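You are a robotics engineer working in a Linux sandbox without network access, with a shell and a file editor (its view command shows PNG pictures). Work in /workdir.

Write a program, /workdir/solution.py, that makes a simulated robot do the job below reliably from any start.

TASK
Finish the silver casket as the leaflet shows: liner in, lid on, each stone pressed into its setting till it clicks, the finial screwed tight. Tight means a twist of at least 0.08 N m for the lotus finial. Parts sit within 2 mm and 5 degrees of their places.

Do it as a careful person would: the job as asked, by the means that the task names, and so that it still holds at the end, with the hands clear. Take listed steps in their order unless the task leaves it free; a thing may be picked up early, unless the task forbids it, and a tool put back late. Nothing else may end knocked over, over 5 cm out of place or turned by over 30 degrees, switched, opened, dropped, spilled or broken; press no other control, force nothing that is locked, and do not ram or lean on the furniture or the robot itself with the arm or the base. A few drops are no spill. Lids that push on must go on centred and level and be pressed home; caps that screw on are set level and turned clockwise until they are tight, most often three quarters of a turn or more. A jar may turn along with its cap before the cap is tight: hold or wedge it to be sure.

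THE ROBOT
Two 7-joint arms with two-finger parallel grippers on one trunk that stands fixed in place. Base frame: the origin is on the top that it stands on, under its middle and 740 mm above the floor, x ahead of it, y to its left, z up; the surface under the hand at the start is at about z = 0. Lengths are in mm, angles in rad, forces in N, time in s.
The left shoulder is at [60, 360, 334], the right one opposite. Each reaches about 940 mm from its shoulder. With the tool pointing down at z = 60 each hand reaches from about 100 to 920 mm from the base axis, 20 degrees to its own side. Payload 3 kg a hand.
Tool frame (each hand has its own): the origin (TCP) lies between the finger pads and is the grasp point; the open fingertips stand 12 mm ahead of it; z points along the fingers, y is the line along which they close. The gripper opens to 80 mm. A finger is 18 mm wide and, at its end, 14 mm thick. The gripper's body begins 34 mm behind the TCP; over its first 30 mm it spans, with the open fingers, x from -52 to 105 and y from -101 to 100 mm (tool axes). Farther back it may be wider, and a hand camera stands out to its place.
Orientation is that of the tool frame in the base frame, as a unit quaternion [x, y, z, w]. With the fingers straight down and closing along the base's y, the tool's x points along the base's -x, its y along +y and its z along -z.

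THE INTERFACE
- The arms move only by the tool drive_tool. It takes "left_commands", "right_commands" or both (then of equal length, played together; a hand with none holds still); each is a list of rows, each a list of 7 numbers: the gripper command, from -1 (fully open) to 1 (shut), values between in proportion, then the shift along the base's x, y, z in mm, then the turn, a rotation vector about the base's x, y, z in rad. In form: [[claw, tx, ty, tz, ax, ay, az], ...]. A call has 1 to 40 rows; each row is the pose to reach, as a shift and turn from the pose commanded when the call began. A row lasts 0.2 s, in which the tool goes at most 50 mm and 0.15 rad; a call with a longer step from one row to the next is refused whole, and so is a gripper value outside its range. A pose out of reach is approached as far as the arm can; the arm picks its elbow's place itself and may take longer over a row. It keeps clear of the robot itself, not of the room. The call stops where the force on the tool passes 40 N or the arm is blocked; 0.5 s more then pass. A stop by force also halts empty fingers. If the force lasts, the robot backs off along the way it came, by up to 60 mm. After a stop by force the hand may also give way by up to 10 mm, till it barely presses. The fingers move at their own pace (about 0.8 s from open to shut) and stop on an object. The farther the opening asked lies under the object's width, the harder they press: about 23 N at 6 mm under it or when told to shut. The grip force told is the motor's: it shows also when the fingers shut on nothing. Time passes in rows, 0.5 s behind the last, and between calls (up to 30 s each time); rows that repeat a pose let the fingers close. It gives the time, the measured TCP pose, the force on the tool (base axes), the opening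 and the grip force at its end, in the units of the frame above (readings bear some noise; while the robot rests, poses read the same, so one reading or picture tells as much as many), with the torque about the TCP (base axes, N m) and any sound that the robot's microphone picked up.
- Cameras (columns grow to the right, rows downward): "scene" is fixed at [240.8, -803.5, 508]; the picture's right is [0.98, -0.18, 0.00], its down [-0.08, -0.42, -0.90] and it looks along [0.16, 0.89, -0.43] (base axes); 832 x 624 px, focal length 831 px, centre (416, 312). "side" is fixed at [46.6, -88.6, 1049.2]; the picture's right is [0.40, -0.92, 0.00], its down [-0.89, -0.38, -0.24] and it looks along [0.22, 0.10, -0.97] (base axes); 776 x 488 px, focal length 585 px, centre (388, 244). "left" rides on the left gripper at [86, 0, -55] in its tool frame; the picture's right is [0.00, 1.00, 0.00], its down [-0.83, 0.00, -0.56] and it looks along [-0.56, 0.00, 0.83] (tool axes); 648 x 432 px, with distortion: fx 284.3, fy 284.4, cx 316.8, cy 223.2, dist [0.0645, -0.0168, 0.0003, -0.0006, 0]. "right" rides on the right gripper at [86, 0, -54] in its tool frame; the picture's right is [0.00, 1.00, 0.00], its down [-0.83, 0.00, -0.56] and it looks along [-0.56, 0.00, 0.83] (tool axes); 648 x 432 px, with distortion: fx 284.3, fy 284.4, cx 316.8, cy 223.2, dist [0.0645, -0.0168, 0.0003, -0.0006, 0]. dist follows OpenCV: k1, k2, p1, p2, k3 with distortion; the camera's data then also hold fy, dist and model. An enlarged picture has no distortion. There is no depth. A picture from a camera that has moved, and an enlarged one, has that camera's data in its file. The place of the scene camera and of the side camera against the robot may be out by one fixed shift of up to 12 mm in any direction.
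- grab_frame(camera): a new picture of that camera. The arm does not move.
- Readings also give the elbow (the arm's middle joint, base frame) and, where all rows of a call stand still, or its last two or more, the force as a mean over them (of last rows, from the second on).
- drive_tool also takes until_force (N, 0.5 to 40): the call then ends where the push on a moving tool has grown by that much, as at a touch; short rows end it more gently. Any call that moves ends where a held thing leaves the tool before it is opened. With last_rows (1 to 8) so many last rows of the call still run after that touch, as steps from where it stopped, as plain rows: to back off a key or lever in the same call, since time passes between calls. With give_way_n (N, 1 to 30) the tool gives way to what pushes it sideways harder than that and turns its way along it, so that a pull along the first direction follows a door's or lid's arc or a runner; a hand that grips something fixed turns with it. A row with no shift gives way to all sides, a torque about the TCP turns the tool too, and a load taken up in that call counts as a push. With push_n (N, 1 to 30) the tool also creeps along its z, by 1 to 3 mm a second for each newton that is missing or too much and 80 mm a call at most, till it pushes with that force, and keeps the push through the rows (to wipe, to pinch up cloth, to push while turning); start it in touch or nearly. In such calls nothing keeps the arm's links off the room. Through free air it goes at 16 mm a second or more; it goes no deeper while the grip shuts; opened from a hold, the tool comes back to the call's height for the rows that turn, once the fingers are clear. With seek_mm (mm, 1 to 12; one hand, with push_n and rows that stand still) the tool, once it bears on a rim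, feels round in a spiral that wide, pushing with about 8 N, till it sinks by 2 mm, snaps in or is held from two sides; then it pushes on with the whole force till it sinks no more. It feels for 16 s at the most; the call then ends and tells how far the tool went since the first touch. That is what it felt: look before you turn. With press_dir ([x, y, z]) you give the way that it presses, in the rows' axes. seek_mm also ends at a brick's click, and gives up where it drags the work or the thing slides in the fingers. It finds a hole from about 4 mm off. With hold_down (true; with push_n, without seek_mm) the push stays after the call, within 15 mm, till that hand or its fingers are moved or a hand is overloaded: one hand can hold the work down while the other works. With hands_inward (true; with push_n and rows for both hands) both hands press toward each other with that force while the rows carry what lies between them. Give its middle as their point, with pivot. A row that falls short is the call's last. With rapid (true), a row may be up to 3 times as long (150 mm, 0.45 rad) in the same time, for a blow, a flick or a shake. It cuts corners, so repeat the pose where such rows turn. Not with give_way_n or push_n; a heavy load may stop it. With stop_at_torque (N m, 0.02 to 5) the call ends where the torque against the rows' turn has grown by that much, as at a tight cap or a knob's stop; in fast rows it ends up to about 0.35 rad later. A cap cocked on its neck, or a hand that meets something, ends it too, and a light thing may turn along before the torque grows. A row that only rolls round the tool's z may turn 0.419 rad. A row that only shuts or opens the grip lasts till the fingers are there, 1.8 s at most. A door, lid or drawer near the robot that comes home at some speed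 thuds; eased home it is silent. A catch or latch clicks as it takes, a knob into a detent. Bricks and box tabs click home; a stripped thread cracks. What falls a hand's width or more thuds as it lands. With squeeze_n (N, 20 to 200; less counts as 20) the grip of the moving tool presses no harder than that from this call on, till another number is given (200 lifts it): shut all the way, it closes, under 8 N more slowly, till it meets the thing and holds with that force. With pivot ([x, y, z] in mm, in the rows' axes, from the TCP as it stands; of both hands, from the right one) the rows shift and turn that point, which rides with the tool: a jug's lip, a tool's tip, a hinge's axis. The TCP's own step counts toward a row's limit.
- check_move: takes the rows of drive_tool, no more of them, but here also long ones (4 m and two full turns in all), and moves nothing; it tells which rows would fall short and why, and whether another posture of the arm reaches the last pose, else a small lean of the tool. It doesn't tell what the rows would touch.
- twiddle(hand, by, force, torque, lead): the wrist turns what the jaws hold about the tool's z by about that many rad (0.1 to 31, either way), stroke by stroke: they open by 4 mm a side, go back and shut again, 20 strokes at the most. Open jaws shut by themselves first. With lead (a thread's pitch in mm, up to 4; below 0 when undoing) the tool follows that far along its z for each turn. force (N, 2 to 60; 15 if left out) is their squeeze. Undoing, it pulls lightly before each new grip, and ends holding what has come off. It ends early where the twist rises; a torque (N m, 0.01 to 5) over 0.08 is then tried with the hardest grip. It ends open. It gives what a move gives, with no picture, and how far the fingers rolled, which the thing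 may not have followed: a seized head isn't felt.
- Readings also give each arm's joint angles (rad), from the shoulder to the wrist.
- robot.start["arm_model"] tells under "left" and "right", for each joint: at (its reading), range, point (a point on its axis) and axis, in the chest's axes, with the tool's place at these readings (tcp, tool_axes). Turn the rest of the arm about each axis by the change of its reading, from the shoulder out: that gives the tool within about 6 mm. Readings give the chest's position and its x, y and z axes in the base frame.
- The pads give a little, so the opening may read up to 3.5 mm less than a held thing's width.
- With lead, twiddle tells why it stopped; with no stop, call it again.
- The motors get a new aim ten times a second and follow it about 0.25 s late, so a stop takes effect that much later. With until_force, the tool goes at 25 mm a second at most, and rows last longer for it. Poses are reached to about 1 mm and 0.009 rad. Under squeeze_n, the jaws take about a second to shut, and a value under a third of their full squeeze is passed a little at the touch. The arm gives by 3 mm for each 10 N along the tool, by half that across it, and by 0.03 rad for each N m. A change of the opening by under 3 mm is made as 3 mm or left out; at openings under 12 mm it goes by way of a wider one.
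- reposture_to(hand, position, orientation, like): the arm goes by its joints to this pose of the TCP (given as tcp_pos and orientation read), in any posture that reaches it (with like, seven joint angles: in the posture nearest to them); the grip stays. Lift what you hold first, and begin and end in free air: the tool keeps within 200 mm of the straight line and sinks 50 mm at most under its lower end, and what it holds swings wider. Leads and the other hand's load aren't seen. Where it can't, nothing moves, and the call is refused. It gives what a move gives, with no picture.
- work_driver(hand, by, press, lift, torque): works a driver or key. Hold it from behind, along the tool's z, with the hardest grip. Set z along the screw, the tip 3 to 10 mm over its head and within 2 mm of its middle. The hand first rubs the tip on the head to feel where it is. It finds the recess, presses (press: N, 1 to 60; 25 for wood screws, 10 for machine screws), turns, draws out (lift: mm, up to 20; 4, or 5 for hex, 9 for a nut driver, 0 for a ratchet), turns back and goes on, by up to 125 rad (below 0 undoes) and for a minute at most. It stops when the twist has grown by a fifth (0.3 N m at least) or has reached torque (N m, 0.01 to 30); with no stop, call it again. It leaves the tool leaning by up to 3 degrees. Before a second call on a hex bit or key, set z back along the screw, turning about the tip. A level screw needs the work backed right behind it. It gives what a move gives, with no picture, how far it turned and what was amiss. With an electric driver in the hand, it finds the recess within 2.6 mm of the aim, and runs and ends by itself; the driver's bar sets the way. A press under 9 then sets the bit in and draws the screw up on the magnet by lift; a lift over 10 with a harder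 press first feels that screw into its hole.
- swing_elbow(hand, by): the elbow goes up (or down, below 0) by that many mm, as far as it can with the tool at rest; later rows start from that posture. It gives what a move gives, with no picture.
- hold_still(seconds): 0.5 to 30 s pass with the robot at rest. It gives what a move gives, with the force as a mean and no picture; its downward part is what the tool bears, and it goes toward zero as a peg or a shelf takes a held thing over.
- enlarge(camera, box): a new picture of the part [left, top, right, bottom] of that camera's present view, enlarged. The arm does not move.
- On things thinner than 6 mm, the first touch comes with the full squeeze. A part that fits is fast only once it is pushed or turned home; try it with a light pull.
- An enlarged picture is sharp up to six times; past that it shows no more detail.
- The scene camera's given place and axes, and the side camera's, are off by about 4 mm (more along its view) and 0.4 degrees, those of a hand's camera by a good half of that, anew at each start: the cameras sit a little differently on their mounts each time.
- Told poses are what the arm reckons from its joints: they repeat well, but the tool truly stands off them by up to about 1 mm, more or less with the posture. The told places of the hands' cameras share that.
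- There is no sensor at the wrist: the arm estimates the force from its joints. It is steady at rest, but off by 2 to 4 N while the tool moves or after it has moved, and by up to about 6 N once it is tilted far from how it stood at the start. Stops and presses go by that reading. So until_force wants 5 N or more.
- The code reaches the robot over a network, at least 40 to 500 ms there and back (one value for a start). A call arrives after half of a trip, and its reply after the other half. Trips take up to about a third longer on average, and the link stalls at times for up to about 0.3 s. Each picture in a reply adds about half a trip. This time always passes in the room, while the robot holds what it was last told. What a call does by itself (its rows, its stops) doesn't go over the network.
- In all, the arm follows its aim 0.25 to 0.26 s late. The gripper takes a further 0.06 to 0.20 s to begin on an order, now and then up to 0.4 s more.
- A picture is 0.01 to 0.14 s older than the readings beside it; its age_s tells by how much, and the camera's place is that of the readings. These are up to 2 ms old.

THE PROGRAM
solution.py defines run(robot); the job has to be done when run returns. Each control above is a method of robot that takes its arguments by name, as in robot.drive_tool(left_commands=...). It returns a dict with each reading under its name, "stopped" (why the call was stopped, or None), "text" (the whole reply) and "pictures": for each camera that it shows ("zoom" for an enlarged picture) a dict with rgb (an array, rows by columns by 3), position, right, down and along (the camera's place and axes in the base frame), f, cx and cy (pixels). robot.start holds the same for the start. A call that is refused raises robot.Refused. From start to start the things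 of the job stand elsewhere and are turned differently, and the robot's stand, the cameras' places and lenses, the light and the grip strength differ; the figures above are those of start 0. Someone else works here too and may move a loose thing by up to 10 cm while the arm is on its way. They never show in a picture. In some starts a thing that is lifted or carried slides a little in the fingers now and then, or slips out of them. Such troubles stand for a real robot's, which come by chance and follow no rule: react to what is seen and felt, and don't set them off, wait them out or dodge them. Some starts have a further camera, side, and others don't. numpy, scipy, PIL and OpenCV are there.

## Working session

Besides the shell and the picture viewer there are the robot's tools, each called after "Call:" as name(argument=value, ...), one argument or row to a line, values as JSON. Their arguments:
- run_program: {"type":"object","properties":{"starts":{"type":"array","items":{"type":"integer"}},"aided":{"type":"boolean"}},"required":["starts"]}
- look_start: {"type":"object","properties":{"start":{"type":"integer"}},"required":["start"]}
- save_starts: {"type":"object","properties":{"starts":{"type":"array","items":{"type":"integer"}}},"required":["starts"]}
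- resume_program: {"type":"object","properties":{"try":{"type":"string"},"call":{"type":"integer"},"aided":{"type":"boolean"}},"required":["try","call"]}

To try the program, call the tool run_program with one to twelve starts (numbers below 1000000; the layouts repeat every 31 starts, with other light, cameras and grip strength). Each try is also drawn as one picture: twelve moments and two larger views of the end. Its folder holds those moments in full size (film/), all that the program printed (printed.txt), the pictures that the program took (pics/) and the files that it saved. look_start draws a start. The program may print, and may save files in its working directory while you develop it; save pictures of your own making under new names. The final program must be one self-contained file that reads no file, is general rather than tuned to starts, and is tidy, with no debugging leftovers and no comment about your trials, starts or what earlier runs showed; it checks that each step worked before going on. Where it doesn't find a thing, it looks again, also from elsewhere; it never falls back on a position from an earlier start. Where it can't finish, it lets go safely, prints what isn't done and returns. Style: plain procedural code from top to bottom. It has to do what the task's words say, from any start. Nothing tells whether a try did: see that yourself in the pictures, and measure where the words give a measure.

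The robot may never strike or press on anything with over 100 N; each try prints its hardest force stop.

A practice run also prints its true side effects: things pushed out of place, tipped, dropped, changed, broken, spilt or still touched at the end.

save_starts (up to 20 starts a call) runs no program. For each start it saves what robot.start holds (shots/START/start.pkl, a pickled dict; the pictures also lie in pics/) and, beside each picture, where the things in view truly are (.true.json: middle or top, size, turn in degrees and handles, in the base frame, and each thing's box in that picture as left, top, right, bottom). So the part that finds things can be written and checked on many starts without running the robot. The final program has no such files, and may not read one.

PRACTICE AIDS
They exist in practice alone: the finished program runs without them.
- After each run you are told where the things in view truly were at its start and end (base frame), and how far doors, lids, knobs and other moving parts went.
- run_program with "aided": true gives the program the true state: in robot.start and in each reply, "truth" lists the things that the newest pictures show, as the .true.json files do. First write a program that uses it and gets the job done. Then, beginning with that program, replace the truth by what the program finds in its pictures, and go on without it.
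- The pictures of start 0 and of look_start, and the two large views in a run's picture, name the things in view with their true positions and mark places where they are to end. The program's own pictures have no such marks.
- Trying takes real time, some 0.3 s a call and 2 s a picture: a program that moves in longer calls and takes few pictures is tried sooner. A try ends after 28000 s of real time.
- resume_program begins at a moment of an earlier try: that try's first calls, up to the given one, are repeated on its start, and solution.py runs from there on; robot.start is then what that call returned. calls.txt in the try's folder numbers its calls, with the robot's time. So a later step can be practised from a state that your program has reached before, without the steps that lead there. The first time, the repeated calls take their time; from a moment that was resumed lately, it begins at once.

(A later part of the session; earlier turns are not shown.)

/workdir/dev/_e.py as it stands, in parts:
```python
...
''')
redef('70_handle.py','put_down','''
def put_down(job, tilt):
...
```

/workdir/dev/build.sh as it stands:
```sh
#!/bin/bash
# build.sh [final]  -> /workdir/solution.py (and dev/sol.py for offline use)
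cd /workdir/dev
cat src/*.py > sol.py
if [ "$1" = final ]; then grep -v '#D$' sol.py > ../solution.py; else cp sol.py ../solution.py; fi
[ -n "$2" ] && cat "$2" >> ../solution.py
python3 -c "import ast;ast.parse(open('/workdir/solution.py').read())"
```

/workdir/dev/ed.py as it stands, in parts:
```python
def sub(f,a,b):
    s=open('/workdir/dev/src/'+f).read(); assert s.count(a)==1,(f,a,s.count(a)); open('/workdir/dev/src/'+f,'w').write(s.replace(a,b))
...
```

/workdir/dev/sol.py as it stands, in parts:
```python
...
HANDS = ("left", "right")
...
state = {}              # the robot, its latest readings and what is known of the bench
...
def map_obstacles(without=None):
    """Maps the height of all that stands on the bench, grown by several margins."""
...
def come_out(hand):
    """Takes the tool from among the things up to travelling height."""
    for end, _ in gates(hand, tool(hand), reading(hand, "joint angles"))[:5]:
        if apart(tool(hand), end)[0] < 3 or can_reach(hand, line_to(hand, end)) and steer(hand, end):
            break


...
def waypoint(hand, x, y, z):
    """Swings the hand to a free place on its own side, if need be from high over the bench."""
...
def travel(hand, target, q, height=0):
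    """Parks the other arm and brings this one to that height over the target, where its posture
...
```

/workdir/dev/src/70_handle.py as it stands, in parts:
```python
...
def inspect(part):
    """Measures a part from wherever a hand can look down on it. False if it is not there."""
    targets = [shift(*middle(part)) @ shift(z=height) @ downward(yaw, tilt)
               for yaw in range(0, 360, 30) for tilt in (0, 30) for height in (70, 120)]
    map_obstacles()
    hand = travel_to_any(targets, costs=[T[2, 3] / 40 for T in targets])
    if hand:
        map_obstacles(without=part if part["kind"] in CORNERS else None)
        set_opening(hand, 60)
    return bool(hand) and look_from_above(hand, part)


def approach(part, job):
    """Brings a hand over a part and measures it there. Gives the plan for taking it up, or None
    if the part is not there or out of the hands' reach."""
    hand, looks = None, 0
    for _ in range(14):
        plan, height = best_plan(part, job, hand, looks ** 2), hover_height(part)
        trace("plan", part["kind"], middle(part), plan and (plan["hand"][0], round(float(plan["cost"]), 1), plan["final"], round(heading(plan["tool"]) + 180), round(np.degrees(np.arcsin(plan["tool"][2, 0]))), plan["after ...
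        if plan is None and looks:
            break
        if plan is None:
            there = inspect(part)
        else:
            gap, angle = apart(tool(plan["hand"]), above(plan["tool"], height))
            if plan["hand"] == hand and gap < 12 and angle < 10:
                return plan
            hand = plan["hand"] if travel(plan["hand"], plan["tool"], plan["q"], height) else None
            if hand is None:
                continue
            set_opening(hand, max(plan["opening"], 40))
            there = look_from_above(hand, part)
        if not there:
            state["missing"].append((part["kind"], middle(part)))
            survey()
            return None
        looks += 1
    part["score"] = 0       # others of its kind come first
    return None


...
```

```bash
cd /workdir; cat dev/src/00_head.py dev/src/05_parts.py dev/src/20_room.py
```

```text
"""Finish the silver casket: liner in, lid on, stones pressed home, finial screwed tight.

Lengths are in mm and angles in degrees (joint angles in rad). Poses are 4x4 matrices.
A part's own frame has its origin in the middle of its underside and z up.
"""
import cv2
import numpy as np
from scipy.optimize import least_squares
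from scipy.spatial.transform import Rotation

HANDS = ("left", "right")
SIDE = {"left": 1, "right": -1}
FINGERTIP = 12.0        # how far the fingertips stand ahead of the grasp point
TRANSITS = (150, 200, 270, 360)     # heights of the grasp point on the way from place to place
PARKING = (170, 760, 430)           # where the idle hand waits, on its own side
CEILING = 112.0         # how high a tool that points straight down can go close to its own shoulder

state = {}              # the robot, its latest readings and what is known of the bench


class Stuck(Exception):
    """The job cannot go on."""


class Slipped(Exception):
    """The held part has left the fingers."""


# ---------------------------------------------------------------- geometry

def pose(position=(0, 0, 0), axes=np.eye(3)):
    T = np.eye(4)
    T[:3, :3], T[:3, 3] = axes, position
    return T


def shift(x=0.0, y=0.0, z=0.0):
    return pose((x, y, z))


def turn(x=0.0, y=0.0, z=0.0):
    return pose(axes=Rotation.from_rotvec([x, y, z], degrees=True).as_matrix())


def inverse(T):
    return pose(-T[:3, :3].T @ T[:3, 3], T[:3, :3].T)


def apply(T, points):
    return np.asarray(points, float) @ T[:3, :3].T + T[:3, 3]


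def unit(v):
    return v / (np.linalg.norm(v, axis=-1, keepdims=True) + 1e-12)


def downward(yaw, tilt=0.0):
    """A tool that points down, leaning toward the heading yaw by tilt (camera side up)."""
    return turn(z=yaw) @ turn(y=180 + tilt)


def heading(T):
    return np.degrees(np.arctan2(T[1, 0], T[0, 0]))


def lean(T):
    return np.degrees(np.arccos(np.clip(T[2, 2], -1, 1)))


def difference(A, B):
    """The shift and the rotation vector (rad) that take pose A to pose B."""
    return B[:3, 3] - A[:3, 3], Rotation.from_matrix(B[:3, :3] @ A[:3, :3].T).as_rotvec()


def apart(A, B):
    step, spin = difference(A, B)
    return np.linalg.norm(step), np.degrees(np.linalg.norm(spin))


def above(T, height):
    return shift(z=height) @ T


def at_height(T, z):
    return shift(z=z - T[2, 3]) @ T


def lattice(xs, ys, zs):
    return np.stack(np.meshgrid(xs, ys, zs, indexing="ij"), -1).reshape(-1, 3).astype(float)


# ---------------------------------------------------------------- the parts' shapes
# Edges are arrays of points, each with the direction of the edge there.

def rectangle(a, b, z, centre=(0, 0), spacing=3.0):
    corners = np.array([[a, b, z], [-a, b, z], [-a, -b, z], [a, -b, z]], float) + [*centre, 0]
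    return np.vstack([line(p, q, spacing) for p, q in zip(corners, np.roll(corners, -1, 0))])


def line(p, q, spacing=3.0):
    p, q = np.array(p, float), np.array(q, float)
    count = max(2, round(np.linalg.norm(q - p) / spacing))
    share = (np.arange(count)[:, None] + 0.5) / count
    return np.stack([p + share * (q - p), np.tile(unit(q - p), (count, 1))], 1)


def oval(a, b, z, centre=(0, 0), count=16):
    angle = np.arange(count) * 2 * np.pi / count
    points = np.c_[centre[0] + a * np.cos(angle), centre[1] + b * np.sin(angle), np.full(count, z)]
    return np.stack([points, unit(np.c_[-a * np.sin(angle), b * np.cos(angle), 0 * angle])], 1)


def block(a, b, z, centre=(0, 0)):
    return lattice([-a, a], [-b, b], [0, z]) + [*centre, 0]


def slab(a, b, z):
    return lattice(np.linspace(-a, a, 11), np.linspace(-b, b, 8), [0, z])


def layered(outline, profile):
    """The corners of a solid whose outline is scaled as the profile says at each height."""
    return np.vstack([outline * [scale, scale, 0] + [0, 0, z] for scale, z in profile])


def cabochon(outline, a, b, crown):
    """The six rings of a stone's corners: chamfered base, upright wall and crown."""
    return np.vstack([outline * [a - 0.65, b - 0.65, 0], layered(outline * [a, b, 0], [(1, 0.7), (1, 7)] + crown)])


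LID_TOP = 10.0          # the lid's top face, over the lid's underside
BOSS_TOP = 24.0
PITCH = 0.8             # of the stud on the boss, which the finial runs down by about six turns
STONES = ("turquoise", "amethyst", "garnet")
SETTINGS = {"turquoise": [(31, 0), (-31, 0)], "amethyst": [(0, 29), (0, -29)],
            "garnet": [(46, 29), (46, -29), (-46, 29), (-46, -29)]}
HUES = {"turquoise": (-1, 1, 0), "amethyst": (0, -1, 1), "garnet": (1, -1, 0)}   # weights of log RGB
FINIAL_PROFILE = [(9, 0), (9, 9), (10.3, 12), (10.3, 20), (7.8, 26), (3, 31), (0.8, 34)]
DOME = [(0.93, 8), (0.74, 9.1), (0.4, 10)]
CORNERS = {
    "turquoise": cabochon(oval(1, 1, 0)[:, 0], 8, 11, [(0.9, 9.1), (0.74, 10), (0.4, 11)]),
    "amethyst": cabochon(block(1, 1, 0)[[0, 4, 6, 2]], 6.5, 6.5, DOME),
    "garnet": cabochon(oval(1, 1, 0, count=20)[:, 0], 6, 6, DOME),
    "finial": layered(oval(1, 1, 0, count=24)[:, 0], FINIAL_PROFILE)}
SOLIDS = {
    "casket": [block(77, 57, 12), block(59, 41, 16)]
    + [block(*size, 52, np.multiply(at, side)) for size, at in (((2, 41), (57, 0)), ((59, 2), (0, 39))) for side in (1, -1)],
    "liner": [slab(54, 36, 28)],
    "lid": [slab(59, 41, LID_TOP), block(7, 7, BOSS_TOP), block(2.5, 2.5, 32)]
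    + [block(8, 8 + 4 * (kind == "turquoise"), LID_TOP + 3.4, at) for kind in STONES for at in SETTINGS[kind]],
    "board": [block(72.5, 80, 8)],
    **{kind: [corners] for kind, corners in CORNERS.items()}}
EDGES = {
    "casket": np.vstack([rectangle(58, 40, 52), rectangle(54.7, 36.7, 50.7)]),
    "liner": np.vstack([rectangle(54, 36, 27), rectangle(51, 33, 27)] + [line((x, -31, 27.5), (x, 31, 27.5), 2) for x in (3, -3)]),
    "lid": np.vstack([rectangle(59, 41, LID_TOP - 1.05)]
                     + [rectangle(12.5, 7, LID_TOP, (x, y), 1.8) for x in (23.5, -23.5) for y in (29, -29)]),
    "board": rectangle(72.5, 80, 8)}
SKIRTS = {"liner": rectangle(54, 36, 2.4), "lid": rectangle(59, 41, 6)}   # seen from outside only


# ---------------------------------------------------------------- keeping clear of things

CELL = 2.0                                  # the bench is mapped in squares of this size
MAP_X, MAP_Y = np.meshgrid(np.arange(-200, 800, CELL), np.arange(-900, 900, CELL), indexing="ij")
PLATE = 104.0                               # the height of the plate that juts out from the camera post

HAND_BODY = np.vstack([
    lattice([-14, 0, 14], np.linspace(-100, 100, 19), [-34]),
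    lattice([-22, 22], np.linspace(-102, 102, 19), [-62, -110]),
    lattice([-52, -40, -29], [-22, -8, 8, 22], [-44, -66, -89]),
    *[lattice([x], [-17, 0, 17], [z]) for x, z in ((93, -47), (102, -60), (111, -73), (74, -61), (50, -85))],
    lattice([-60, 0, 60], [-60, 0, 60], [-108, -170])])


def finger_points(opening, shutting=False):
    """Points round the fingers, or round all that they sweep as they shut."""
    across = np.arange(opening / 2 + 14.5, 3 if shutting else opening / 2, -4.65)
    tip = lattice(np.linspace(-9, 9, 5), across, [FINGERTIP, 4, -6])
    root = lattice([-10, 0, 10], opening / 2 + np.array([14, 20, 26]), [-22])
    return np.vstack([tip, root, tip * [1, -1, 1], root * [1, -1, 1]])


def cells(points):
    """The map's row and column under each point."""
    i = np.rint((points[..., 0] - MAP_X[0, 0]) / CELL).astype(int)
    j = np.rint((points[..., 1] - MAP_Y[0, 0]) / CELL).astype(int)
    return i.clip(0, MAP_X.shape[0] - 1), j.clip(0, MAP_X.shape[1] - 1)


def disc(radius):
    steps = np.arange(-round(radius / CELL), round(radius / CELL) + 1) * CELL
    return (np.hypot(steps[:, None], steps) < radius + 0.9).astype(np.uint8)


def distance_within(mask):
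    """For each square of the mask, how far away the nearest square outside it is."""
    return cv2.distanceTransform(mask.astype(np.uint8), cv2.DIST_L2, 3) * CELL


def footprint(points):
    """The map's squares under the convex hull of the points."""
    mask = np.zeros(MAP_X.shape, np.uint8)
    i, j = cells(points)
    cv2.fillConvexPoly(mask, cv2.convexHull(np.c_[j, i].astype(np.int32)), 1)
    return mask > 0


def robot_heights():
    """The heights of the robot's own fixed parts: camera post, its leaning pole, arm bases."""
    x, y = MAP_X, np.abs(MAP_Y)
    shoulder = np.hypot(np.maximum(x - 60, 0), y - 360)
    return np.max([
        46.0 * (np.hypot(x, y) < 51),
        62.0 * ((x < 36) & (y < 36)),
        PLATE * ((x < 73) & (y < 29)),
        (y < 22) * np.clip(115 + 3.7 * (20 - x), 0, 900),
        142.0 * (shoulder < 101),
        400.0 * (shoulder < 70)], 0).astype(np.float32)


def map_obstacles(without=None):
    """Maps the height of all that stands on the bench, grown by several margins."""
    heights = state["ground"].copy()
    for part in state["parts"]:
        if part is not without:
            for solid in SOLIDS[part["kind"]]:
                points = apply(part["pose"], solid)
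                heights = np.maximum(heights, footprint(points) * np.float32(points[:, 2].max()))
    state["heights"] = {margin: cv2.dilate(heights, disc(margin)) for margin in (2, 4, 8)}
    for margin in range(16, 89, 8):
        state["heights"][margin] = cv2.dilate(state["heights"][margin - 8], disc(8))


def clearance(tools, points, margin):
    """For each tool pose, how far the lowest of its points stays over the obstacles."""
    tools = np.array(tools)
    placed = points @ tools[:, :3, :3].transpose(0, 2, 1) + tools[:, None, :3, 3]
    heights = state["heights"][margin][cells(placed)]
    under_plate = (heights == PLATE) & (placed[..., 0] > 54 + margin) & (placed[..., 2] < 70)
    return (placed[..., 2] - heights * ~under_plate).min(1)


def crowding(tools, points, prices):
    """A cost for each tool pose: the prices of the margins within which its points come near a thing."""
    return sum(np.where(clearance(tools, points, margin) < spare, price, 0) for margin, spare, price in prices)


def body_crowding(tools):
    return crowding(tools, HAND_BODY, ((2, 2.5, np.inf), (4, 4, 3), (8, 6, 2), (16, 6, 1), (56, 6, 0.3)))


def finger_crowding(tools, opening, shutting=False):
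    return crowding(tools, finger_points(opening, shutting), ((2, 0.3, np.inf), (8, 0.3, 1), (16, 0.3, 0.3)))


def arm_clearance(hand, q, margin=48):
    """For each posture, how far the forearm and the wrist stay over the obstacles."""
    tcp, R, points, _ = forward(hand, q)
    elbow, wrist, flange = points[:, 3], points[:, 4], tcp - 195 * R[:, :, 2]
    balls = np.stack([flange] + [wrist + k * (elbow - wrist) for k in (-0.05, 0.1, 0.25, 0.4)], 1)
    spare = (balls[..., 2] - 56 - state["heights"][margin][cells(balls)]).min(1)
    return np.minimum(spare, elbow[:, 2] - 330)
```

```bash
cd /workdir; cat dev/src/30_move.py; cat dev/src/80_assemble.py
```

```text
# ---------------------------------------------------------------- moving

def call(control, **arguments):
    """Calls a control of the robot, keeps its readings and what was heard, and watches the held part."""
    reply = getattr(state["robot"], control)(**arguments)
    if "left_tcp_pos" in reply:
        state["now"] = reply
    if "truth" in reply: state["truth"] = reply["truth"]  #D
    state["calls"] = state.get("calls", 0) + 1  #D
    watch(control, reply)  #D
    state["heard"] += str(reply.get("heard") or "")
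    if reply.get("heard") or (reply.get("stopped") and "asked" not in reply["stopped"]): trace("!!", control, reply.get("heard"), (reply.get("stopped") or "")[:100])  #D
    if state["held"] and ("left the tool" in str(reply.get("stopped")) or reading(state["held"][0], "width") < 1):
        state["held"] = None
        raise Slipped()
    return reply


def reading(hand, name):
    return np.array(state["now"][f"{hand}_{name}"], float)


def holds(hand, part):
    """Whether the fingers stand as far apart as a proper grip on the part has them."""
    return reading(hand, "width") > {"liner": 1.5, "lid": 11, "finial": 13}.get(part["kind"], 6)


def tool(hand):
    return pose(reading(hand, "tcp_pos"), Rotation.from_quat(reading(hand, "orientation")).as_matrix())


def rows_for(hand, changes):
    """Commands that take the tool through these shifts and turns, the grip staying as it is."""
    claw = 1 - state["opening"][hand] / 40
    return {f"{hand}_commands": [[float(v) for v in (claw, *step, *spin)] for step, spin in changes]}


def nudge(hand, step, spin=(0, 0, 0), stride=45.0, rest=0, **options):
    """Shifts and turns the tool from where it was last sent. True if nothing stopped it."""
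    step, spin = np.array(step, float), np.array(spin, float)
    count = min(int(np.ceil(max(np.linalg.norm(step) / stride, np.linalg.norm(spin) / 0.14, 1))), 40 - rest)
    shares = [k / count for k in range(1, count + 1)] + [1.0] * rest
    return not call("drive_tool", **rows_for(hand, [(s * step, s * spin) for s in shares]), **options)["stopped"]


def can_reach(hand, targets):
    """Whether the robot can take the tool through these poses from where it is."""
    text = call("check_move", **rows_for(hand, [difference(tool(hand), T) for T in targets]))["text"]
    if "fall short" in text: trace("cannot reach", hand, targets[-1][:3, 3], text[28:150])  #D
    return "fall short" not in text


def move(hand, target, **options):
    """Moves the tool in a straight line. True if it got there."""
    free = nudge(hand, *difference(tool(hand), target), **options)
    gap, angle = apart(tool(hand), target)
    if not (free and gap < 4 and angle < 2): trace("move fell short", hand, target[:3, 3], gap, angle, free)  #D
    return free and gap < 4 and angle < 2


def settle(hand, target, within=0.3, **options):
    """Corrects the tool's pose until it reads as the target."""
    for share in (1, 0.8, 0.6, 0.6, 0.6):
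        step, spin = difference(tool(hand), target)
        free = nudge(hand, share * step, share * spin, stride=1.5 if options else 4.0, rest=2, **options)
        gap, angle = apart(tool(hand), target)
        if not free or gap < within and angle < 0.5:
            break


def set_opening(hand, opening):
    state["opening"][hand] = float(np.clip(opening, 0, 80))
    nudge(hand, (0, 0, 0))


def lower(hand, depth, stride=3.0, force=9):
    """Lowers the tool gently by depth or until it touches. True if it touched."""
    return not nudge(hand, (0, 0, -depth), stride=stride, until_force=force)


def rise(hand, z):
    """Takes the tool straight up to the height z, as far as the arm can."""
    if tool(hand)[2, 3] < z - 3:
        nudge(hand, (0, 0, z - tool(hand)[2, 3]))


def tool_path(hand, start, end, count):
    """The postures and the tool's poses on the way from one posture to another."""
    q = np.linspace(start, end, count)
    return q, [pose(p, axes) for p, axes in zip(*forward(hand, q)[:2])]


def hand_points(hand):
    """Points round the hand and what it holds, in the tool's frame."""
    points = [HAND_BODY, finger_points(state["opening"][hand])]
    if state["held"] and state["held"][0] == hand:
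        points.append(corners(*state["held"][1:]))
    return np.vstack(points)


def swing_is_clear(hand, start, end):
    """Whether the hand and the arm stay well clear while the joints go from start to end."""
    q, tools = tool_path(hand, start, end, 30)
    return clearance(tools, hand_points(hand), 16).min() > 25 and arm_clearance(hand, q).min() > -5


def glide(hand, target, q):
    """Leads the tool along the way that it takes when the joints go to q. True if it got there."""
    joints = reading(hand, "joint angles")
    tools = tool_path(hand, joints, q, int(np.clip(np.abs(q - joints).max() / 0.05, 4, 39)))[1][1:-1] + [target]
    try:
        if can_reach(hand, tools):
            call("drive_tool", **rows_for(hand, [difference(tool(hand), T) for T in tools]))
    except state["robot"].Refused:
        return False
    return apart(tool(hand), target)[0] < 5


def swing(hand, target, q):
    """Takes the arm by its joints to the target, in the posture q. True if it got there."""
    try:
        call("reposture_to", hand=hand, position=target[:3, 3].tolist(), like=q.tolist(),
             orientation=Rotation.from_matrix(target[:3, :3]).as_quat().tolist())
    except state["robot"].Refused as refusal:
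        trace("swing refused", hand, target[:3, 3], q, refusal)  #D
        return False
    if np.abs(reading(hand, "joint angles") - q).max() > .3: trace("posture differs", reading(hand, "joint angles"), q)  #D
    return apart(tool(hand), target)[0] < 5


def swing_by_stages(hand, target, q):
    """The same swing in short stages, which the arm takes where it refuses the whole."""
    stages, tools = tool_path(hand, reading(hand, "joint angles"), q, 7)
    return all(swing(hand, T, stage) for T, stage in zip(tools[1:-1] + [target], stages[1:]))


def raised(hand, target, q, z):
    """The target and its posture carried straight up to the height z; None if out of reach."""
    top = at_height(target, max(z, target[2, 3]))
    for height in np.linspace(target[2, 3], top[2, 3], 5)[1:]:
        rows, reached = solve_joints(hand, at_height(target, height)[None], q[None], 9, relax=0.03)
        q = rows[0]
        if not reached[0]:
            return None
    return top, q


def gates(hand, T, q):
    """Roomy poses at travelling height that a free, straight line joins to the pose T with the
    posture q, each with the posture there; the nearest first."""
    top = at_height(T, max(TRANSITS[0], T[2, 3]))
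    exits = np.vstack([(0, 0, 0), lattice((60, 120, 200), (0, 40, -40, 80, -80), (0, 25))])    # how far, which way, tilt
    ends = np.array([shift(*top[:3, 3]) @ turn(z=way) @ shift(far, 0, tilt) @ turn(y=-tilt) @ turn(z=-way) @ pose(axes=T[:3, :3])
                     for far, way, tilt in exits])
    q, points, good = np.tile(q, (len(ends), 1)), hand_points(hand), True
    free = [clearance([T], point[None], 2)[0] > 0 for point in points]      # the map overstates the arms' bases
    for share in np.linspace(0, 1, 11)[1:]:
        tools = T + share * (ends - T)
        q, reached = solve_joints(hand, tools, q, 7, relax=0.04)
        good = good & reached & (clearance(tools, points[free], 2) > 0) & (arm_clearance(hand, q) > 0)
    tightness = (exits @ (1, 0, 12) + 300 * (clearance(ends, points, 40) < 10) + 400 * (q[:, 5] < -0.35)
                 + 300 * (arm_clearance(hand, q, 80) < 0) + 300 * (shoulder_gap(hand, q) < 270))
    good &= clearance(ends, points, 2) > 0
    return [(ends[i], q[i]) for i in np.argsort(tightness) if good[i]]


def line_to(hand, target):
    """The tool's poses on the straight line to the target."""
    step, spin = difference(tool(hand), target)
    return [varied(tool(hand), share * np.r_[step, np.degrees(spin)]) for share in np.linspace(0, 1, 16)]


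def line_clearance(hand, target):
    """How far the hand stays over the obstacles on the straight line to the target."""
    return clearance(line_to(hand, target), hand_points(hand), 8).min()


def steer(hand, target):
    """Moves the tool in a straight line, slowly where it passes close by things. True if it got there."""
    return apart(tool(hand), target)[0] < 3 or move(hand, target, stride=30 if line_clearance(hand, target) > 4 else 4)


def come_out(hand):
    """Takes the tool from among the things up to travelling height."""
    for end, _ in gates(hand, tool(hand), reading(hand, "joint angles"))[:5]:
        if apart(tool(hand), end)[0] < 3 or can_reach(hand, line_to(hand, end)) and steer(hand, end):
            break


def swing_over(hand, target, q):
    """Takes the tool through free air, no higher than it has to, to a place right over the target."""
    come_out(hand)
    state["gate"], way = tool(hand), (target, q)
    for z in TRANSITS:
        way = raised(hand, target, q, z) or way
        rise(hand, z)
        if swing_is_clear(hand, reading(hand, "joint angles"), way[1]):
            return swing(hand, *way) or swing_by_stages(hand, *way) or glide(hand, *way)
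    trace("no clear swing", hand, target[:3, 3], z)  #D
    return False


def waypoint(hand, x, y, z):
    """Swings the hand to a free place on its own side, if need be from high over the bench."""
    target = shift(x, SIDE[hand] * y, z) @ downward(SIDE[hand] * np.degrees(np.arctan2(y - 360, x - 60)))
    q = postures(hand, [target])[0][0]
    if swing_over(hand, target, q):
        return True
    hand_back_off(hand)
    if tool(hand)[2, 3] < 400:          # it is caught under its shoulder, where it was freer lower down
        steer(hand, state["gate"])
        return False
    level = pose(tool(hand)[:3, 3], downward(0)[:3, :3])
    return swing(hand, level, postures(hand, [level])[0][0]) and swing_over(hand, target, q)


def hand_back_off(hand):
    """Draws the hand up and toward the free middle of its reach, by a level way if it cannot rise."""
    rise(hand, 430)
    middle = pose((430, SIDE[hand] * 250, 430), tool(hand)[:3, :3])
    if not move(hand, middle):
        level = at_height(middle, tool(hand)[2, 3] - 10)
        if clearance(line_to(hand, level)[3:], hand_points(hand), 2).min() > 4 and move(hand, level):
            move(hand, middle)


def park(hand):
    if not state["parked"][hand]:
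        state["parked"][hand] = (waypoint(hand, *PARKING)
                                 or any(waypoint(hand, 400, 150, z) for z in (170, 400)) and waypoint(hand, *PARKING))
    if not state["parked"][hand]:
        raise Stuck(f"the {hand} arm cannot be moved out of the way")


def way_is_clear(hand, target):
    """Whether the hand can take a short, straight step to the target without it or its arm coming near a thing."""
    joints = reading(hand, "joint angles")[None]
    before, after = arm_clearance(hand, np.vstack([joints, solve_joints(hand, target[None], joints, 8)[0]]))
    return after >= min(before, 0) and line_clearance(hand, target) > 4 and can_reach(hand, [target])


def travel(hand, target, q, height=0):
    """Parks the other arm and brings this one to that height over the target, where its posture
    is to be q. True if it got there and can go on down."""
    park(HANDS[hand == "left"])
    state["parked"][hand] = False
    end = shift(z=height) @ target
    near = apart(tool(hand), end)[0] < 30 and (np.abs(reading(hand, "joint angles") - q) < [0.5] * 6 + [1.7]).all()
    if near and line_clearance(hand, end) > 4 and can_reach(hand, [end, target]) and move(hand, end):
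        return True
    way_in = next(iter(gates(hand, end, q)), None)
    if way_in and (swing_over(hand, *way_in)
                   or waypoint(hand, 400, 150, 170 if state["held"] else 400) and swing_over(hand, *way_in)):
        if can_reach(hand, [way_in[0], end, target]):
            straight = np.linalg.norm(way_in[0][:2, 3] - end[:2, 3]) < 1
            if (straight or steer(hand, way_in[0])) and steer(hand, end):
                return True
    trace("travel failed", hand, target[:3, 3], q, way_in and way_in[0][:3, 3])  #D
    state["refused"][hand].append(q)
    return False


def travel_to_any(targets, costs=None, hands=HANDS):
    """Brings a hand to the easiest of the tool poses. Gives the hand, or None."""
    costs = body_crowding(targets) + (0 if costs is None else np.array(costs))
    options = []
    for hand in hands:
        q, effort = postures(hand, targets)
        total = costs + effort + 0.7 * state["parked"][hand]
        options += [(total[i], hand, i, q[i]) for i in np.flatnonzero(np.isfinite(total))]
    for _, hand, i, q in sorted(options, key=lambda option: option[0])[:6]:
        if travel(hand, targets[i], q):
            return hand
    return None


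# ---------------------------------------------------------------- putting the parts in their places

def held_pose(hand, part, hold):
    """Where the held part now sits in the hand; None if it has slid or turned too far to be set like that."""
    kind = part["kind"]
    view = view_of(hand, dict(part, pose=tool(hand) @ hold))
    expected = view["tool"] @ hold
    if kind in STONES:
        dump("held", kind, [view], expected, None)  #D
        outline = stone_outline(view, kind, middle(dict(part, pose=expected)))
        if outline is None:
            return None
        rim = -outline["reach"][COMPASS[:, 1].argmin()]             # the picture shows its base uppermost
        slid = (rim - project(view, corners(part, expected))[:, 1].min()) / magnification(view, expected[:3, 3])
        fitted = fit_stone(kind, [view], expected, [0.8, 0.8, 0.4, 0.3, 0.3, 6])[0] if kind == "turquoise" else expected
        trace("in hand", kind, "turned", apart(fitted, expected)[1], "slid", slid)  #D
        return hold if abs(slid) < 1.6 and apart(fitted, expected)[1] < 3.5 else None
    if kind == "finial":
        T, quality = fit_shape(kind, [view], expected, [1.5, 1.5, 0.1, 0.1, 0.1, 0.1])
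        trace("in hand finial", difference(expected, T)[0], quality)  #D
        return hold if quality > 0.25 and apart(T, expected)[0] < 2.2 else None
    T, quality = best_shape(kind, [view], [(expected, [1, 1, 1, 1, 1, 1.5]), (expected, [3, 3, 3, 5, 5, 5])], 0.6)
    good = quality > 0.45 and lean(T) < 7
    trace("in hand", kind, "moved (tool axes)", (inverse(view["tool"]) @ T)[:3, 3] - hold[:3, 3], np.degrees(difference(expected, T)[1]), quality, good)  #D
    return inverse(view["tool"]) @ T if good else None


def aim(hand, part, hold, job):
    """The tool pose that seats the held part."""
    now = tool(hand) @ hold
    goal = shift(*seat(job)[:3, 3]) @ turn(z=heading(seat(job)))
    if part["kind"] in ("garnet", "finial"):
        goal = shift(*goal[:3, 3]) @ turn(z=heading(now))
    else:
        goal = min((goal @ turn(z=by) for by in symmetries(part["kind"])), key=lambda T: apart(T, now)[1])
    if part["kind"] in CORNERS:
        upright = downward(heading(goal) - heading(now) + heading(tool(hand)) + 180, job["tilt"])
        return shift(*goal[:3, 3] - (upright @ hold)[:3, 3]) @ upright
    return goal @ inverse(hold)


def bring(hand, part, hold, job):
    """Carries the held part over its place and measures both. Gives how it is held there; None if
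    it has to be put down again."""
    for _ in range(4):
        ways = placings(hand, part, hold, job)
        if ways and travel(hand, *ways[0][1:]):
            found = look_from_above(hand, job["host"]) or job["host"]["kind"] == "casket"     # that is bolted down
            return held_pose(hand, part, hold) if found else None
    return None


def set_box(hand, part, hold, target, job):
    """Lowers the liner or the lid into the casket and presses it home. True if it then sits in
    its place; if it sticks on the way, the hand keeps it."""
    hover = tool(hand)
    entry = height = 42 if part["kind"] == "liner" else 12
    move(hand, above(target, entry + 4), stride=12)
    settle(hand, above(target, entry))
    for stride in (1.5, 1, 1):          # the rim may guide it in with a touch or two
        touched = height > 4 and lower(hand, height - 3, stride=stride)
        before, height = height, tool(hand)[2, 3] - target[2, 3]
        trace("box going down", touched, difference(target, tool(hand))[0], reading(hand, "ft_force"))  #D
        if not touched or height > before - 1:
            break
    if height < 5:
        lower(hand, 14, stride=0.6, force=18)
    trace("box down", part["kind"], difference(target, tool(hand))[0], reading(hand, "ft_force"))  #D
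    if tool(hand)[2, 3] > target[2, 3] + 3:
        move(hand, hover, stride=6)
        return False
    let_go(by=12)
    part["pose"] = seat(job)
    if part["kind"] == "lid":
        move(hand, hover, stride=25)
        if not look_from_above(hand, part):
            return False
    return np.abs(part["pose"][:3, 3] - seat(job)[:3, 3]).max() < 2.5 and lean(part["pose"]) < 1.5


def clicked():
    return state["heard"].rfind("snap") > state["heard"].rfind("pop")


def press(hand, target):
    """Presses with the shut fingertips, step by step and free of side force, till a click comes."""
    set_opening(hand, 0)
    move(hand, above(target, 10), stride=8)
    settle(hand, above(target, 7))
    idle = reading(hand, "ft_force")
    nudge(hand, (0, 0, -5), stride=0.8, rest=2)
    for _ in range(20):
        force = reading(hand, "ft_force") - idle
        trace("  press", difference(target, tool(hand))[0], force)  #D
        if clicked() or force[2] > 33 or tool(hand)[2, 3] < target[2, 3] - 3:
            break
        if not nudge(hand, (0.12 * force[0], 0.12 * force[1], -1), stride=0.5, rest=2):
            break
    trace("pressed", clicked(), difference(target, tool(hand))[0], reading(hand, "ft_force") - idle)  #D
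    nudge(hand, (0, 0, 33), stride=10)


def feel_in(hand, target):
    """Lowers the held stone into the mouth of its setting, trying round about while it lands on the rim."""
    move(hand, above(target, 10), stride=8)
    for aside in [(0, 0, 0), *oval(1, 1, 0, count=6)[[0, 3, 1, 4, 2, 5], 0], (0, 0, 0)]:
        rise(hand, target[2, 3] + 8)
        settle(hand, shift(*aside) @ above(target, 6), within=0.25)
        idle = reading(hand, "ft_force")
        nudge(hand, (0, 0, -5), stride=0.8, rest=2)
        trace("stone down", aside, difference(target, tool(hand))[0], reading(hand, "ft_force") - idle)  #D
        if tool(hand)[2, 3] < target[2, 3] + 2.2 or reading(hand, "ft_force")[2] < idle[2] + 3.5:
            break


def set_stone(hand, part, hold, target, job):
    """Stands a stone in the mouth of its setting and presses it home. True if it clicked in;
    otherwise the hand takes it out again."""
    state["heard"] = ""
    feel_in(hand, target)
    let_go(by=6)
    top = seat(job)[:3, 3] + (0, 0, CORNERS[part["kind"]][:, 2].max())
    press(hand, pose(top, target[:3, :3]) @ shift(z=-FINGERTIP))
    if clicked():
        part["pose"] = target @ hold
        return True
    take_up(hand, part, above(target, 1.3), width_along(part, target[:3, 1]) + 8)
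    return False


def twist(hand, by):
    """Turns the finial with the fingers. Gives how far they rolled and why they stopped."""
    reply = call("twiddle", hand=hand, by=by, force=15, torque=0.14, lead=PITCH * np.sign(by).item())
    trace("twist", by, reply.get("fingers rolled"), reply["stopped"], tool(hand)[:3, 3], reading(hand, "width"))  #D
    return abs(reply.get("fingers rolled") or 0), reply["stopped"] or ""


def screw_on(hand, part, hold, target, job):
    """Sets the finial on the stud and screws it down. True if it ran down the thread to a tight
    stop; otherwise the hand takes it off again."""
    move(hand, above(target, 16), stride=8)
    settle(hand, above(target, 11), within=0.25)
    lower(hand, 12, stride=1, force=6)
    trace("finial down", difference(target, tool(hand))[0])  #D
    if tool(hand)[2, 3] < target[2, 3] + 7.6:
        keep()  #D
        turned, rolled, stop = 0, 0, ""
        while turned < 60 and not (stop and rolled < 1.5):      # a true stop comes again at once
            rolled, stop = twist(hand, 12.6)
            turned += max(rolled, 1)
            state["opening"][hand] = float(reading(hand, "width"))
            nudge(hand, (*(target - tool(hand))[:2, 3], 0), stride=2)
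        if turned > 22 and "twist" in stop:
            part["pose"], state["held"] = seat(job), None
            nudge(hand, (0, 0, 28), stride=7)
            return True
        for _ in range(3):
            if reading(hand, "grasp_force") < 3:
                twist(hand, -25.0)
        set_opening(hand, 0)
    nudge(hand, (0, 0, 20), stride=4)
    return False


def next_part(kind):
    """The likeliest loose part of that kind; looks over the bench again if none is known."""
    for again in range(3):
        if again:
            survey()
        loose = [part for part in parts_of(kind) if not part.get("set") and part["score"] > 0]
        if loose:
            return max(loose, key=lambda part: part["score"])
    raise Stuck(f"no loose {kind} is to be seen")


def attempt(part, job):
    """Takes a part up and sets it in its place (True), or on a free spot for a better grip."""
    plan = approach(part, job)
    if plan is None:
        return False
    hand = plan["hand"]
    if not take_up(hand, part, plan["tool"], plan["opening"]):
        state["refused"][hand].append(plan["q"])
        survey()
        return False
    hold = bring(*state["held"], job) if plan["final"] else None
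    if hold is not None:
        state["held"] = (hand, part, hold)
        setter = set_stone if part["kind"] in STONES else screw_on if part["kind"] == "finial" else set_box
        if setter(hand, part, hold, aim(hand, part, hold, job), job):
            return True
    if state["held"]:
        job["detours"] += 1
        put_down(job, plan["after"])
    return False


def install(job):
    """Goes on fetching a part of the job's kind until one sits in its place."""
    for _ in range(16):
        part = next_part(job["kind"])
        part["score"] = 2
        job["ease"], job["setter"], job["tilt"] = easiest_placing(part, job)
        try:
            if attempt(part, job):
                part["set"] = True
                return
        except Slipped:
            trace("slipped")  #D
            survey()
    raise Stuck(f"the {job['kind']} would not go in its place")
```

```bash
cd /workdir/dev; cp -r src src_bak13; cat ed.py; cat off.py; cat > _a.py <<'EOF'
from ed import *
sub('90_main.py','''    map_obstacles()
    for hand in HANDS:
        come_out(hand)
''','''    map_obstacles()
    for hand in sorted(HANDS, key=state["parked"].get):
        waypoint(hand, 430, 300, 430)
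''')
sub('70_handle.py','''            hand = plan["hand"] if travel(plan["hand"], plan["tool"], plan["q"], height) else None
            if hand is None:
                continue
''','''            before, hand = hand, plan["hand"] if travel(plan["hand"], plan["tool"], plan["q"], height) else None
            if hand is None:
                continue
            if hand == before and looks > 2:
                return plan
''')
EOF
python3 _a.py; ./build.sh dev; ls /workdir; ls /workdir/tries | tail -20
```

```text
def sub(f,a,b):
    s=open('/workdir/dev/src/'+f).read(); assert s.count(a)==1,(f,a,s.count(a)); open('/workdir/dev/src/'+f,'w').write(s.replace(a,b))
def redef(f,name,new):
    """replace top-level def name by new text"""
    import re
    s=open('/workdir/dev/src/'+f).read()
    m=re.search(r'^def %s\(.*?(?=^\S|\Z)'%name,s[:],re.S|re.M) if False else None
    i=s.index('\ndef %s('%name)+1 if ('\ndef %s('%name) in s else None
    assert i is not None,(f,name)
    m=re.search(r'\n\n\n(?=\S)|\n*\Z',s[i:]); j=i+m.start()
    new=new.strip('\n')
    out=s[:i]+new+s[j:] if new else s[:i]+s[j:].lstrip('\n')
    open('/workdir/dev/src/'+f,'w').write(out)
import sol,pickle,time,types,json,glob,os,re,numpy as np,cv2
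from sol import *
from vis import sheet
def start(n):
    begin(types.SimpleNamespace(start=pickle.load(open('/workdir/shots/%d/start.pkl'%n,'rb')))); state['offline']=True
def pic(f):
    f=os.path.splitext(f)[0]; c=json.load(open(f+'.json')); c['rgb']=cv2.imread(f+'.png')[:,:,::-1].copy(); return c
def view(f,hand,w):
    state['now']=dict(state['now'],**{hand+'_width':w}); return make_view(hand,pic(f))
def surveyed(n,run='013'):
    start(n); fs=[f for f in sorted(glob.glob('/workdir/runs/%s_start%d/pics/*.png'%(run,n))) if '/000_' not in f and 'zoom' not in f]
    return [view(f,'left' if 'left' in f else 'right',8) for f in fs]
def truth(n):
    out={}
    for f in glob.glob('/workdir/shots/%d/pics/*.true.json'%n):
        for t in json.load(open(f))['things']: out[(t['name'],tuple(t['centre']))]=t
    return list(out.values())
SET=[0,1,3,6,10,11,12,14,19,25,28,30]
K4=np.load('/workdir/dev/k004.npy'); K4T=pose(K4[:3],turn(*K4[3:6])[:3,:3])
def pk(f,hand='right',w=None):
    c=pickle.load(open(f,'rb')); state['now']=dict(state['now'],**{hand+'_width':c['reading'][hand+'_width'] if w is None else w}); return make_view(hand,c)
def draw(v,P,col=(0,255,0),im=None):
    im=v['rgb'][:,:,::-1].copy() if im is None else im
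    for u in project(v,P): cv2.circle(im,(int(round(u[0]*8)),int(round(u[1]*8))),8,col,-1,cv2.LINE_AA,3)
    return im
def scene(n):
    f='/tmp/scene%d.pkl'%n; start(n)
    if not os.path.exists(f):
        vs=surveyed(n); found=read_bench(vs,[]); T=truth(n)
        for p in found:
            if sum(o['kind']==p['kind'] for o in state['parts'])<len(SETTINGS.get(p['kind'],'1')): state['parts'].append(p)
        for p in state['parts']:
            t=min(T,key=lambda t:np.hypot(*(t['centre']-middle(p))[:2]))
            if p['kind'] in STONES and p['kind'] in t['name']: p['pose']=shift(*t['centre'])@turn(z=t['yaw'])@turn(y=t['tilt'])@shift(z=-5)
        pickle.dump((state['parts'],state['ground']),open(f,'wb'))
    state['parts'],state['ground']=pickle.load(open(f,'rb'))
    by=lambda k:[p for p in state['parts'] if p['kind']==k]; casket=by('casket')[0]; lid=by('lid')[0]
    return [dict(kind='liner',host=casket,at=(0,0,16),proud=0,p=by('liner')[0]),dict(kind='lid',host=casket,at=(0,0,46),proud=0,p=lid)]+[dict(kind=k,host=lid,at=(*a,10),proud=1.5,p=p) for k in STONES for a,p in zip(SETTINGS[k],by(k))]+[dict(kind='finial',host=lid,at=(0,0,24),proud=4,p=by('finial')[0])]
def fit(f):
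    kind,vs,T,sp,tr=pickle.load(open(f,'rb'))
    for v in vs: v['log']=np.log(cv2.GaussianBlur(np.asarray(v['rgb'],np.float32),(0,0),.8)+12); v['grain']=np.median(np.linalg.norm(np.diff(v['log'],axis=0),axis=2))
    return kind,vs,T,sp,tr
def kept(run,step,k=0):
    n=int(run.split('start')[1]); start(n%31); now=state['now']
    state.update(pickle.load(open(sorted(glob.glob('/workdir/runs/%s/state_%02d_*.pkl'%(run,step)))[k],'rb'))); state['offline']=True; state['now']=dict(now); map_obstacles()
def ideal(n):
    """scene from the truth"""
    start(n); T=truth(n); by=lambda k:[t for t in T if t['name'].endswith(k)]
    def P(kind,t,h): return dict(kind=kind,score=1,pose=shift(*t['centre'])@turn(z=t['yaw'])@turn(y=t['tilt'])@shift(z=-h))
    board=[P('board',t,4) for t in by('board')]
    c=by('silver casket'); casket=P('casket',c[0],32) if c else dict(kind='casket',score=1,pose=shift(*CASK[n],0)@turn(z=-90))
    casket['set']=True
    parts=[casket]+board+[P('liner',t,14) for t in by('liner')]+[P('lid',t,16) for t in by('lid') if 'casket' in t['name']]+[P(k,t,5) for k in STONES for t in by(k)]+[P('finial',t,17) for t in by('finial')]
    g=1.75*(MAP_X-600)
    for t in by('leaflet'):
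        o=(MAP_X-t['centre'][0]+1j*(MAP_Y-t['centre'][1]))*np.exp(-1j*np.radians(t['yaw']+90))
        g=np.maximum(g,1.75*(o.real+96+3)-5*np.maximum(np.abs(o.imag)-225,0))
    g=g.clip(0,272)+900*(MAP_X>690)
    g=np.max([g,np.clip(1.4*(np.abs(MAP_Y-casket['pose'][1,3])-450),0,210),robot_heights()],0)
    for t in by('link rest'):
        m=footprint(apply(shift(*t['centre'])@turn(z=t['yaw']),block(t['size'][0]/2+2,t['size'][1]/2+2,1))).astype(np.uint8); g=np.maximum(g,16*m+27*cv2.erode(m,disc(10)))
    state['ground']=g.astype(np.float32); state['parts']=parts
    by=lambda k:[p for p in parts if p['kind']==k]; lid=(by('lid')+[dict(kind='lid',pose=casket['pose']@shift(z=46))])[0]
    return [dict(kind='liner',host=casket,at=(0,0,16),proud=0,p=p) for p in by('liner')]+[dict(kind='lid',host=casket,at=(0,0,46),proud=0,p=p) for p in by('lid')]+[dict(kind=k,host=lid,at=(*a,10),proud=1.5,p=p) for k in STONES for a,p in zip(SETTINGS[k],by(k))]+[dict(kind='finial',host=lid,at=(0,0,24),proud=4,p=p) for p in by('finial')]
CASK={0: (263, 10), 1: (263, 60), 2: (263, 60), 3: (213, 110), 4: (263, 60), 5: (213, 10), 6: (263, 110), 7: (263, 110), 8: (263, 60), 9: (263, 60), 10: (213, 60), 12: (263, 260), 13: (213, 10), 14: (263, 60), 15: (263, 10), 16: (263, 60), 17: (263, 60), 18: (213, 110), 19: (263, 110), 20: (263, 10), 21: (263, 60), 22: (263, 160), 23: (263, 60), 24: (263, 60), 26: (263, 60), 27: (263, 60), 28: (263, 460), 29: (263, 60), 30: (213, 10),11:(263,60),25:(263,160)}
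def surv(run,k):
    vs,done=pickle.load(open('/workdir/runs/%s/survey_%d.pkl'%(run,k),'rb'))
    for v in vs: v['log']=np.log(cv2.GaussianBlur(np.asarray(v['rgb'],np.float32),(0,0),.8)+12)
    return vs,done
def lastsurv(run): return max(int(f.split('_')[-1][:-4]) for f in glob.glob('/workdir/runs/%s/survey_*.pkl'%run))
dev
list.txt
pics
plot_layouts.py
runs
shots
solution.py
start0
tools_list.py
vls: cannot access '/workdir/tries': No such file or directory
```

```bash
cd /workdir; ls runs | tail -30; ls runs/049_start69 runs/049_start71 | head -80; grep -n survey runs/049_start69/printed.txt runs/049_start71/printed.txt | cut -c1-400; cat dev/src/99_trace.py; cat dev/src/40_see.py; df -h . | tail -1
```

```text
045_start52
045_start53
045_start54
045_start55
045_start56
045_start57
046_start49
046_start51
046_start52
046_start54
046_start56
046_start57
047_start60
047_start61
047_start62
047_start63
047_start64
047_start65
047_start66
047_start67
048_start67
049_start68
049_start69
049_start70
049_start71
049_start72
049_start73
049_start74
049_start76
050_start73
runs/049_start69:
calls.txt
film
film.png
fit_0086_001_shape_casket.pkl
fit_0108_002_shape_liner.pkl
fit_0211_003_shape_liner.pkl
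fit_0237_004_shape_casket.pkl
fit_0237_005_shape_liner.pkl
fit_0272_006_shape_lid.pkl
fit_0312_007_shape_lid.pkl
fit_0336_008_shape_casket.pkl
fit_0336_009_shape_lid.pkl
fit_0356_010_shape_lid.pkl
fit_0374_011_stone_turquoise.pkl
fit_0393_012_stone_turquoise.pkl
fit_0422_013_shape_lid.pkl
fit_0422_014_held_turquoise.pkl
fit_0496_015_stone_turquoise.pkl
fit_0512_016_stone_turquoise.pkl
fit_0554_017_stone_turquoise.pkl
fit_0567_018_stone_turquoise.pkl
fit_0591_019_shape_lid.pkl
fit_0591_020_held_turquoise.pkl
fit_0646_021_stone_amethyst.pkl
fit_0672_022_shape_lid.pkl
fit_0672_023_held_amethyst.pkl
fit_0736_024_stone_amethyst.pkl
fit_0801_025_stone_amethyst.pkl
fit_0814_026_stone_amethyst.pkl
fit_0840_027_shape_lid.pkl
fit_0840_028_held_amethyst.pkl
fit_0901_029_stone_garnet.pkl
fit_0928_030_shape_lid.pkl
fit_0928_031_held_garnet.pkl
fit_0956_032_stone_garnet.pkl
fit_0983_033_shape_lid.pkl
fit_0983_034_held_garnet.pkl
fit_1038_035_stone_garnet.pkl
fit_1075_036_shape_lid.pkl
fit_1075_037_held_garnet.pkl
fit_1155_038_stone_garnet.pkl
fit_1179_039_stone_garnet.pkl
fit_1227_040_stone_garnet.pkl
fit_1258_041_shape_lid.pkl
fit_1258_042_held_garnet.pkl
fit_1309_043_stone_garnet.pkl
fit_1358_044_stone_garnet.pkl
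fit_1387_045_shape_lid.pkl
fit_1387_046_held_garnet.pkl
fit_1434_047_loc_finial.pkl
fit_1541_048_loc_finial.pkl
fit_1609_049_loc_finial.pkl
fit_1690_050_loc_finial.pkl
fit_1782_051_loc_finial.pkl
fit_1803_052_loc_finial.pkl
fit_1830_053_shape_lid.pkl
fit_1830_054_shape_finial.pkl
pics
printed.txt
solution.py
state_00_86.10.pkl
state_01_258.80.pkl
state_02_356.30.pkl
state_03_481.80.pkl
state_04_630.90.pkl
state_05_712.80.pkl
state_06_878.60.pkl
state_07_1019.50.pkl
state_08_1140.40.pkl
state_09_1295.90.pkl
state_10_1418.30.pkl
state_10_1841.40.pkl
trace.txt

runs/049_start71:
calls.txt
film
film.png
fit_0083_001_shape_casket.pkl
np.set_printoptions(precision=2, suppress=True, linewidth=200, legacy="1.25")  #D
def trace(*words):  #D
    line = " ".join([f"[{state.get('now',{}).get('time_s',0):.0f}]"] + [str(round(float(w), 2) if isinstance(w, (float, np.floating)) else w) for w in words])  #D
    if state.get("offline"): print(line)  #D
    else: open("trace.txt", "a").write(line + "\n")  #D
def show(T): return np.r_[T[:3, 3], heading(T), lean(T)]  #D
def check(part):  #D
    near = [t for t in state.get("truth") or [] if part["kind"] in t["name"].split()[-1]]  #D
    if near:  #D
        t = min(near, key=lambda t: np.linalg.norm(t["centre"] - middle(part)))  #D
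        trace("   truth err", part["kind"], middle(part) - t["centre"], "yaw", (heading(part["pose"]) - t["yaw"] + 45) % 90 - 45, "tilt", t["tilt"])  #D
def keep():  #D
    import pickle; pickle.dump({k: v for k, v in state.items() if k not in ("robot", "now", "heights")}, open("state_%02d_%.2f.pkl" % (11 - len(state["steps"]), state["now"]["time_s"]), "wb"))  #D
def dump(tag, kind, views, start, spread):  #D
    if state.get("offline") or state.get("dumped") is views[-1]["rgb"]: return  #D
    import pickle; state["dumped"] = views[-1]["rgb"]; state["dumps"] = state.get("dumps", 0) + 1  #D
    pickle.dump((kind, [{k: v for k, v in view.items() if k != "log"} for view in views], start, spread, state.get("truth")), open("fit_%04d_%03d_%s_%s.pkl" % (state["now"]["time_s"], state["dumps"], tag, kind), "wb"))  #D
def watch(control, reply):  #D
    for hand in HANDS if "left_tcp_pos" in reply else ():  #D
        q = np.array(reply[hand + "_joint angles"]); old = state.setdefault("oldq", {}).get(hand, q)  #D
        if abs(q[2] - old[2]) > .45 or hand not in state["oldq"]: trace("  swivel", hand, control, reading(hand, "tcp_pos"), q); state["oldq"][hand] = q  #D
# ---------------------------------------------------------------- pictures

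def told_camera(picture):
    return pose(picture["position"], np.array([picture["right"], picture["down"], picture["along"]]).T)


def make_view(hand, picture):
    """A hand camera's picture, with the tool's pose and the calibrated camera's pose."""
    holder = told_camera(picture) @ inverse(state["told mount"][hand])
    smooth = cv2.GaussianBlur(np.asarray(picture["rgb"], np.float32), (0, 0), 0.8)
    view = dict(picture, hand=hand, tool=holder, camera=holder @ state["mount"][hand],
                opening=float(reading(hand, "width")), log=np.log(smooth + 12))
    grain = np.median(np.linalg.norm(np.diff(view["log"], axis=0), axis=2))
    return dict(view, free=unobstructed(view), grain=grain)


def project(view, points):
    """Where points of the base frame fall in a view, in pixels."""
    seen = apply(inverse(view["camera"]), points)
    depth = np.maximum(seen[..., 2], 1)
    x, y = seen[..., 0] / depth, seen[..., 1] / depth
    if view.get("dist") is not None:
        k1, k2, p1, p2, k3 = view["dist"]
        r2 = np.minimum(x * x + y * y, 2.5)
        gain = 1 + r2 * (k1 + r2 * (k2 + r2 * k3))
        x, y = (x * gain + 2 * p1 * x * y + p2 * (r2 + 2 * x * x),
                y * gain + 2 * p2 * x * y + p1 * (r2 + 2 * y * y))
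    return np.stack([view["cx"] + view["f"] * x, view["cy"] + view.get("fy", view["f"]) * y], -1) - 0.5


def sample(image, pixels):
    """The image's values at an array of pixels (rows by columns by 2)."""
    return cv2.remap(image, pixels.astype(np.float32), None, cv2.INTER_LINEAR, borderMode=cv2.BORDER_REPLICATE)


def unobstructed(view):
    """The part of a view that the hand's own fingers leave free."""
    mask = np.zeros(view["rgb"].shape[:2], np.uint8)
    mask[5:-3, 4:-4] = 1
    inner = view["opening"] / 2 - 0.4
    for side in (1, -1):
        for block in (lattice([-9.4, 9.4], [inner, inner + 16], [-7, 12.2]),
                      np.vstack([lattice([-11, 11], [inner + 8, inner + 21], [-5]),
                                 lattice([-12, 12], [inner + 14, inner + 32], [-40])])):
            outline = project(view, apply(view["tool"], block * [1, side, 1]))
            cv2.fillConvexPoly(mask, cv2.convexHull(outline.astype(np.int32)), 0)
    return mask


def wide_view(hand):
    return make_view(hand, call("grab_frame", camera=hand)["pictures"][hand])


def close_view(hand, points, margin):
    """An enlarged view of the points, with a margin round them."""
    lens = dict(state["lens"][hand], camera=tool(hand) @ state["mount"][hand])
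    sideways = margin * np.vstack([lens["camera"][:3, :2].T, -lens["camera"][:3, :2].T])
    pixels = project(lens, points[:, None] + sideways).reshape(-1, 2)
    size = np.array(lens["rgb"].shape[1::-1])
    low = np.clip(pixels.min(0), 0, size - 40)
    high = np.clip(pixels.max(0), low + 40, size)
    reply = call("enlarge", camera=hand, box=[int(v) for v in (*low, *high)])
    return make_view(hand, reply["pictures"]["zoom"])


/dev/vda        252G   21G   61G  26% /
```

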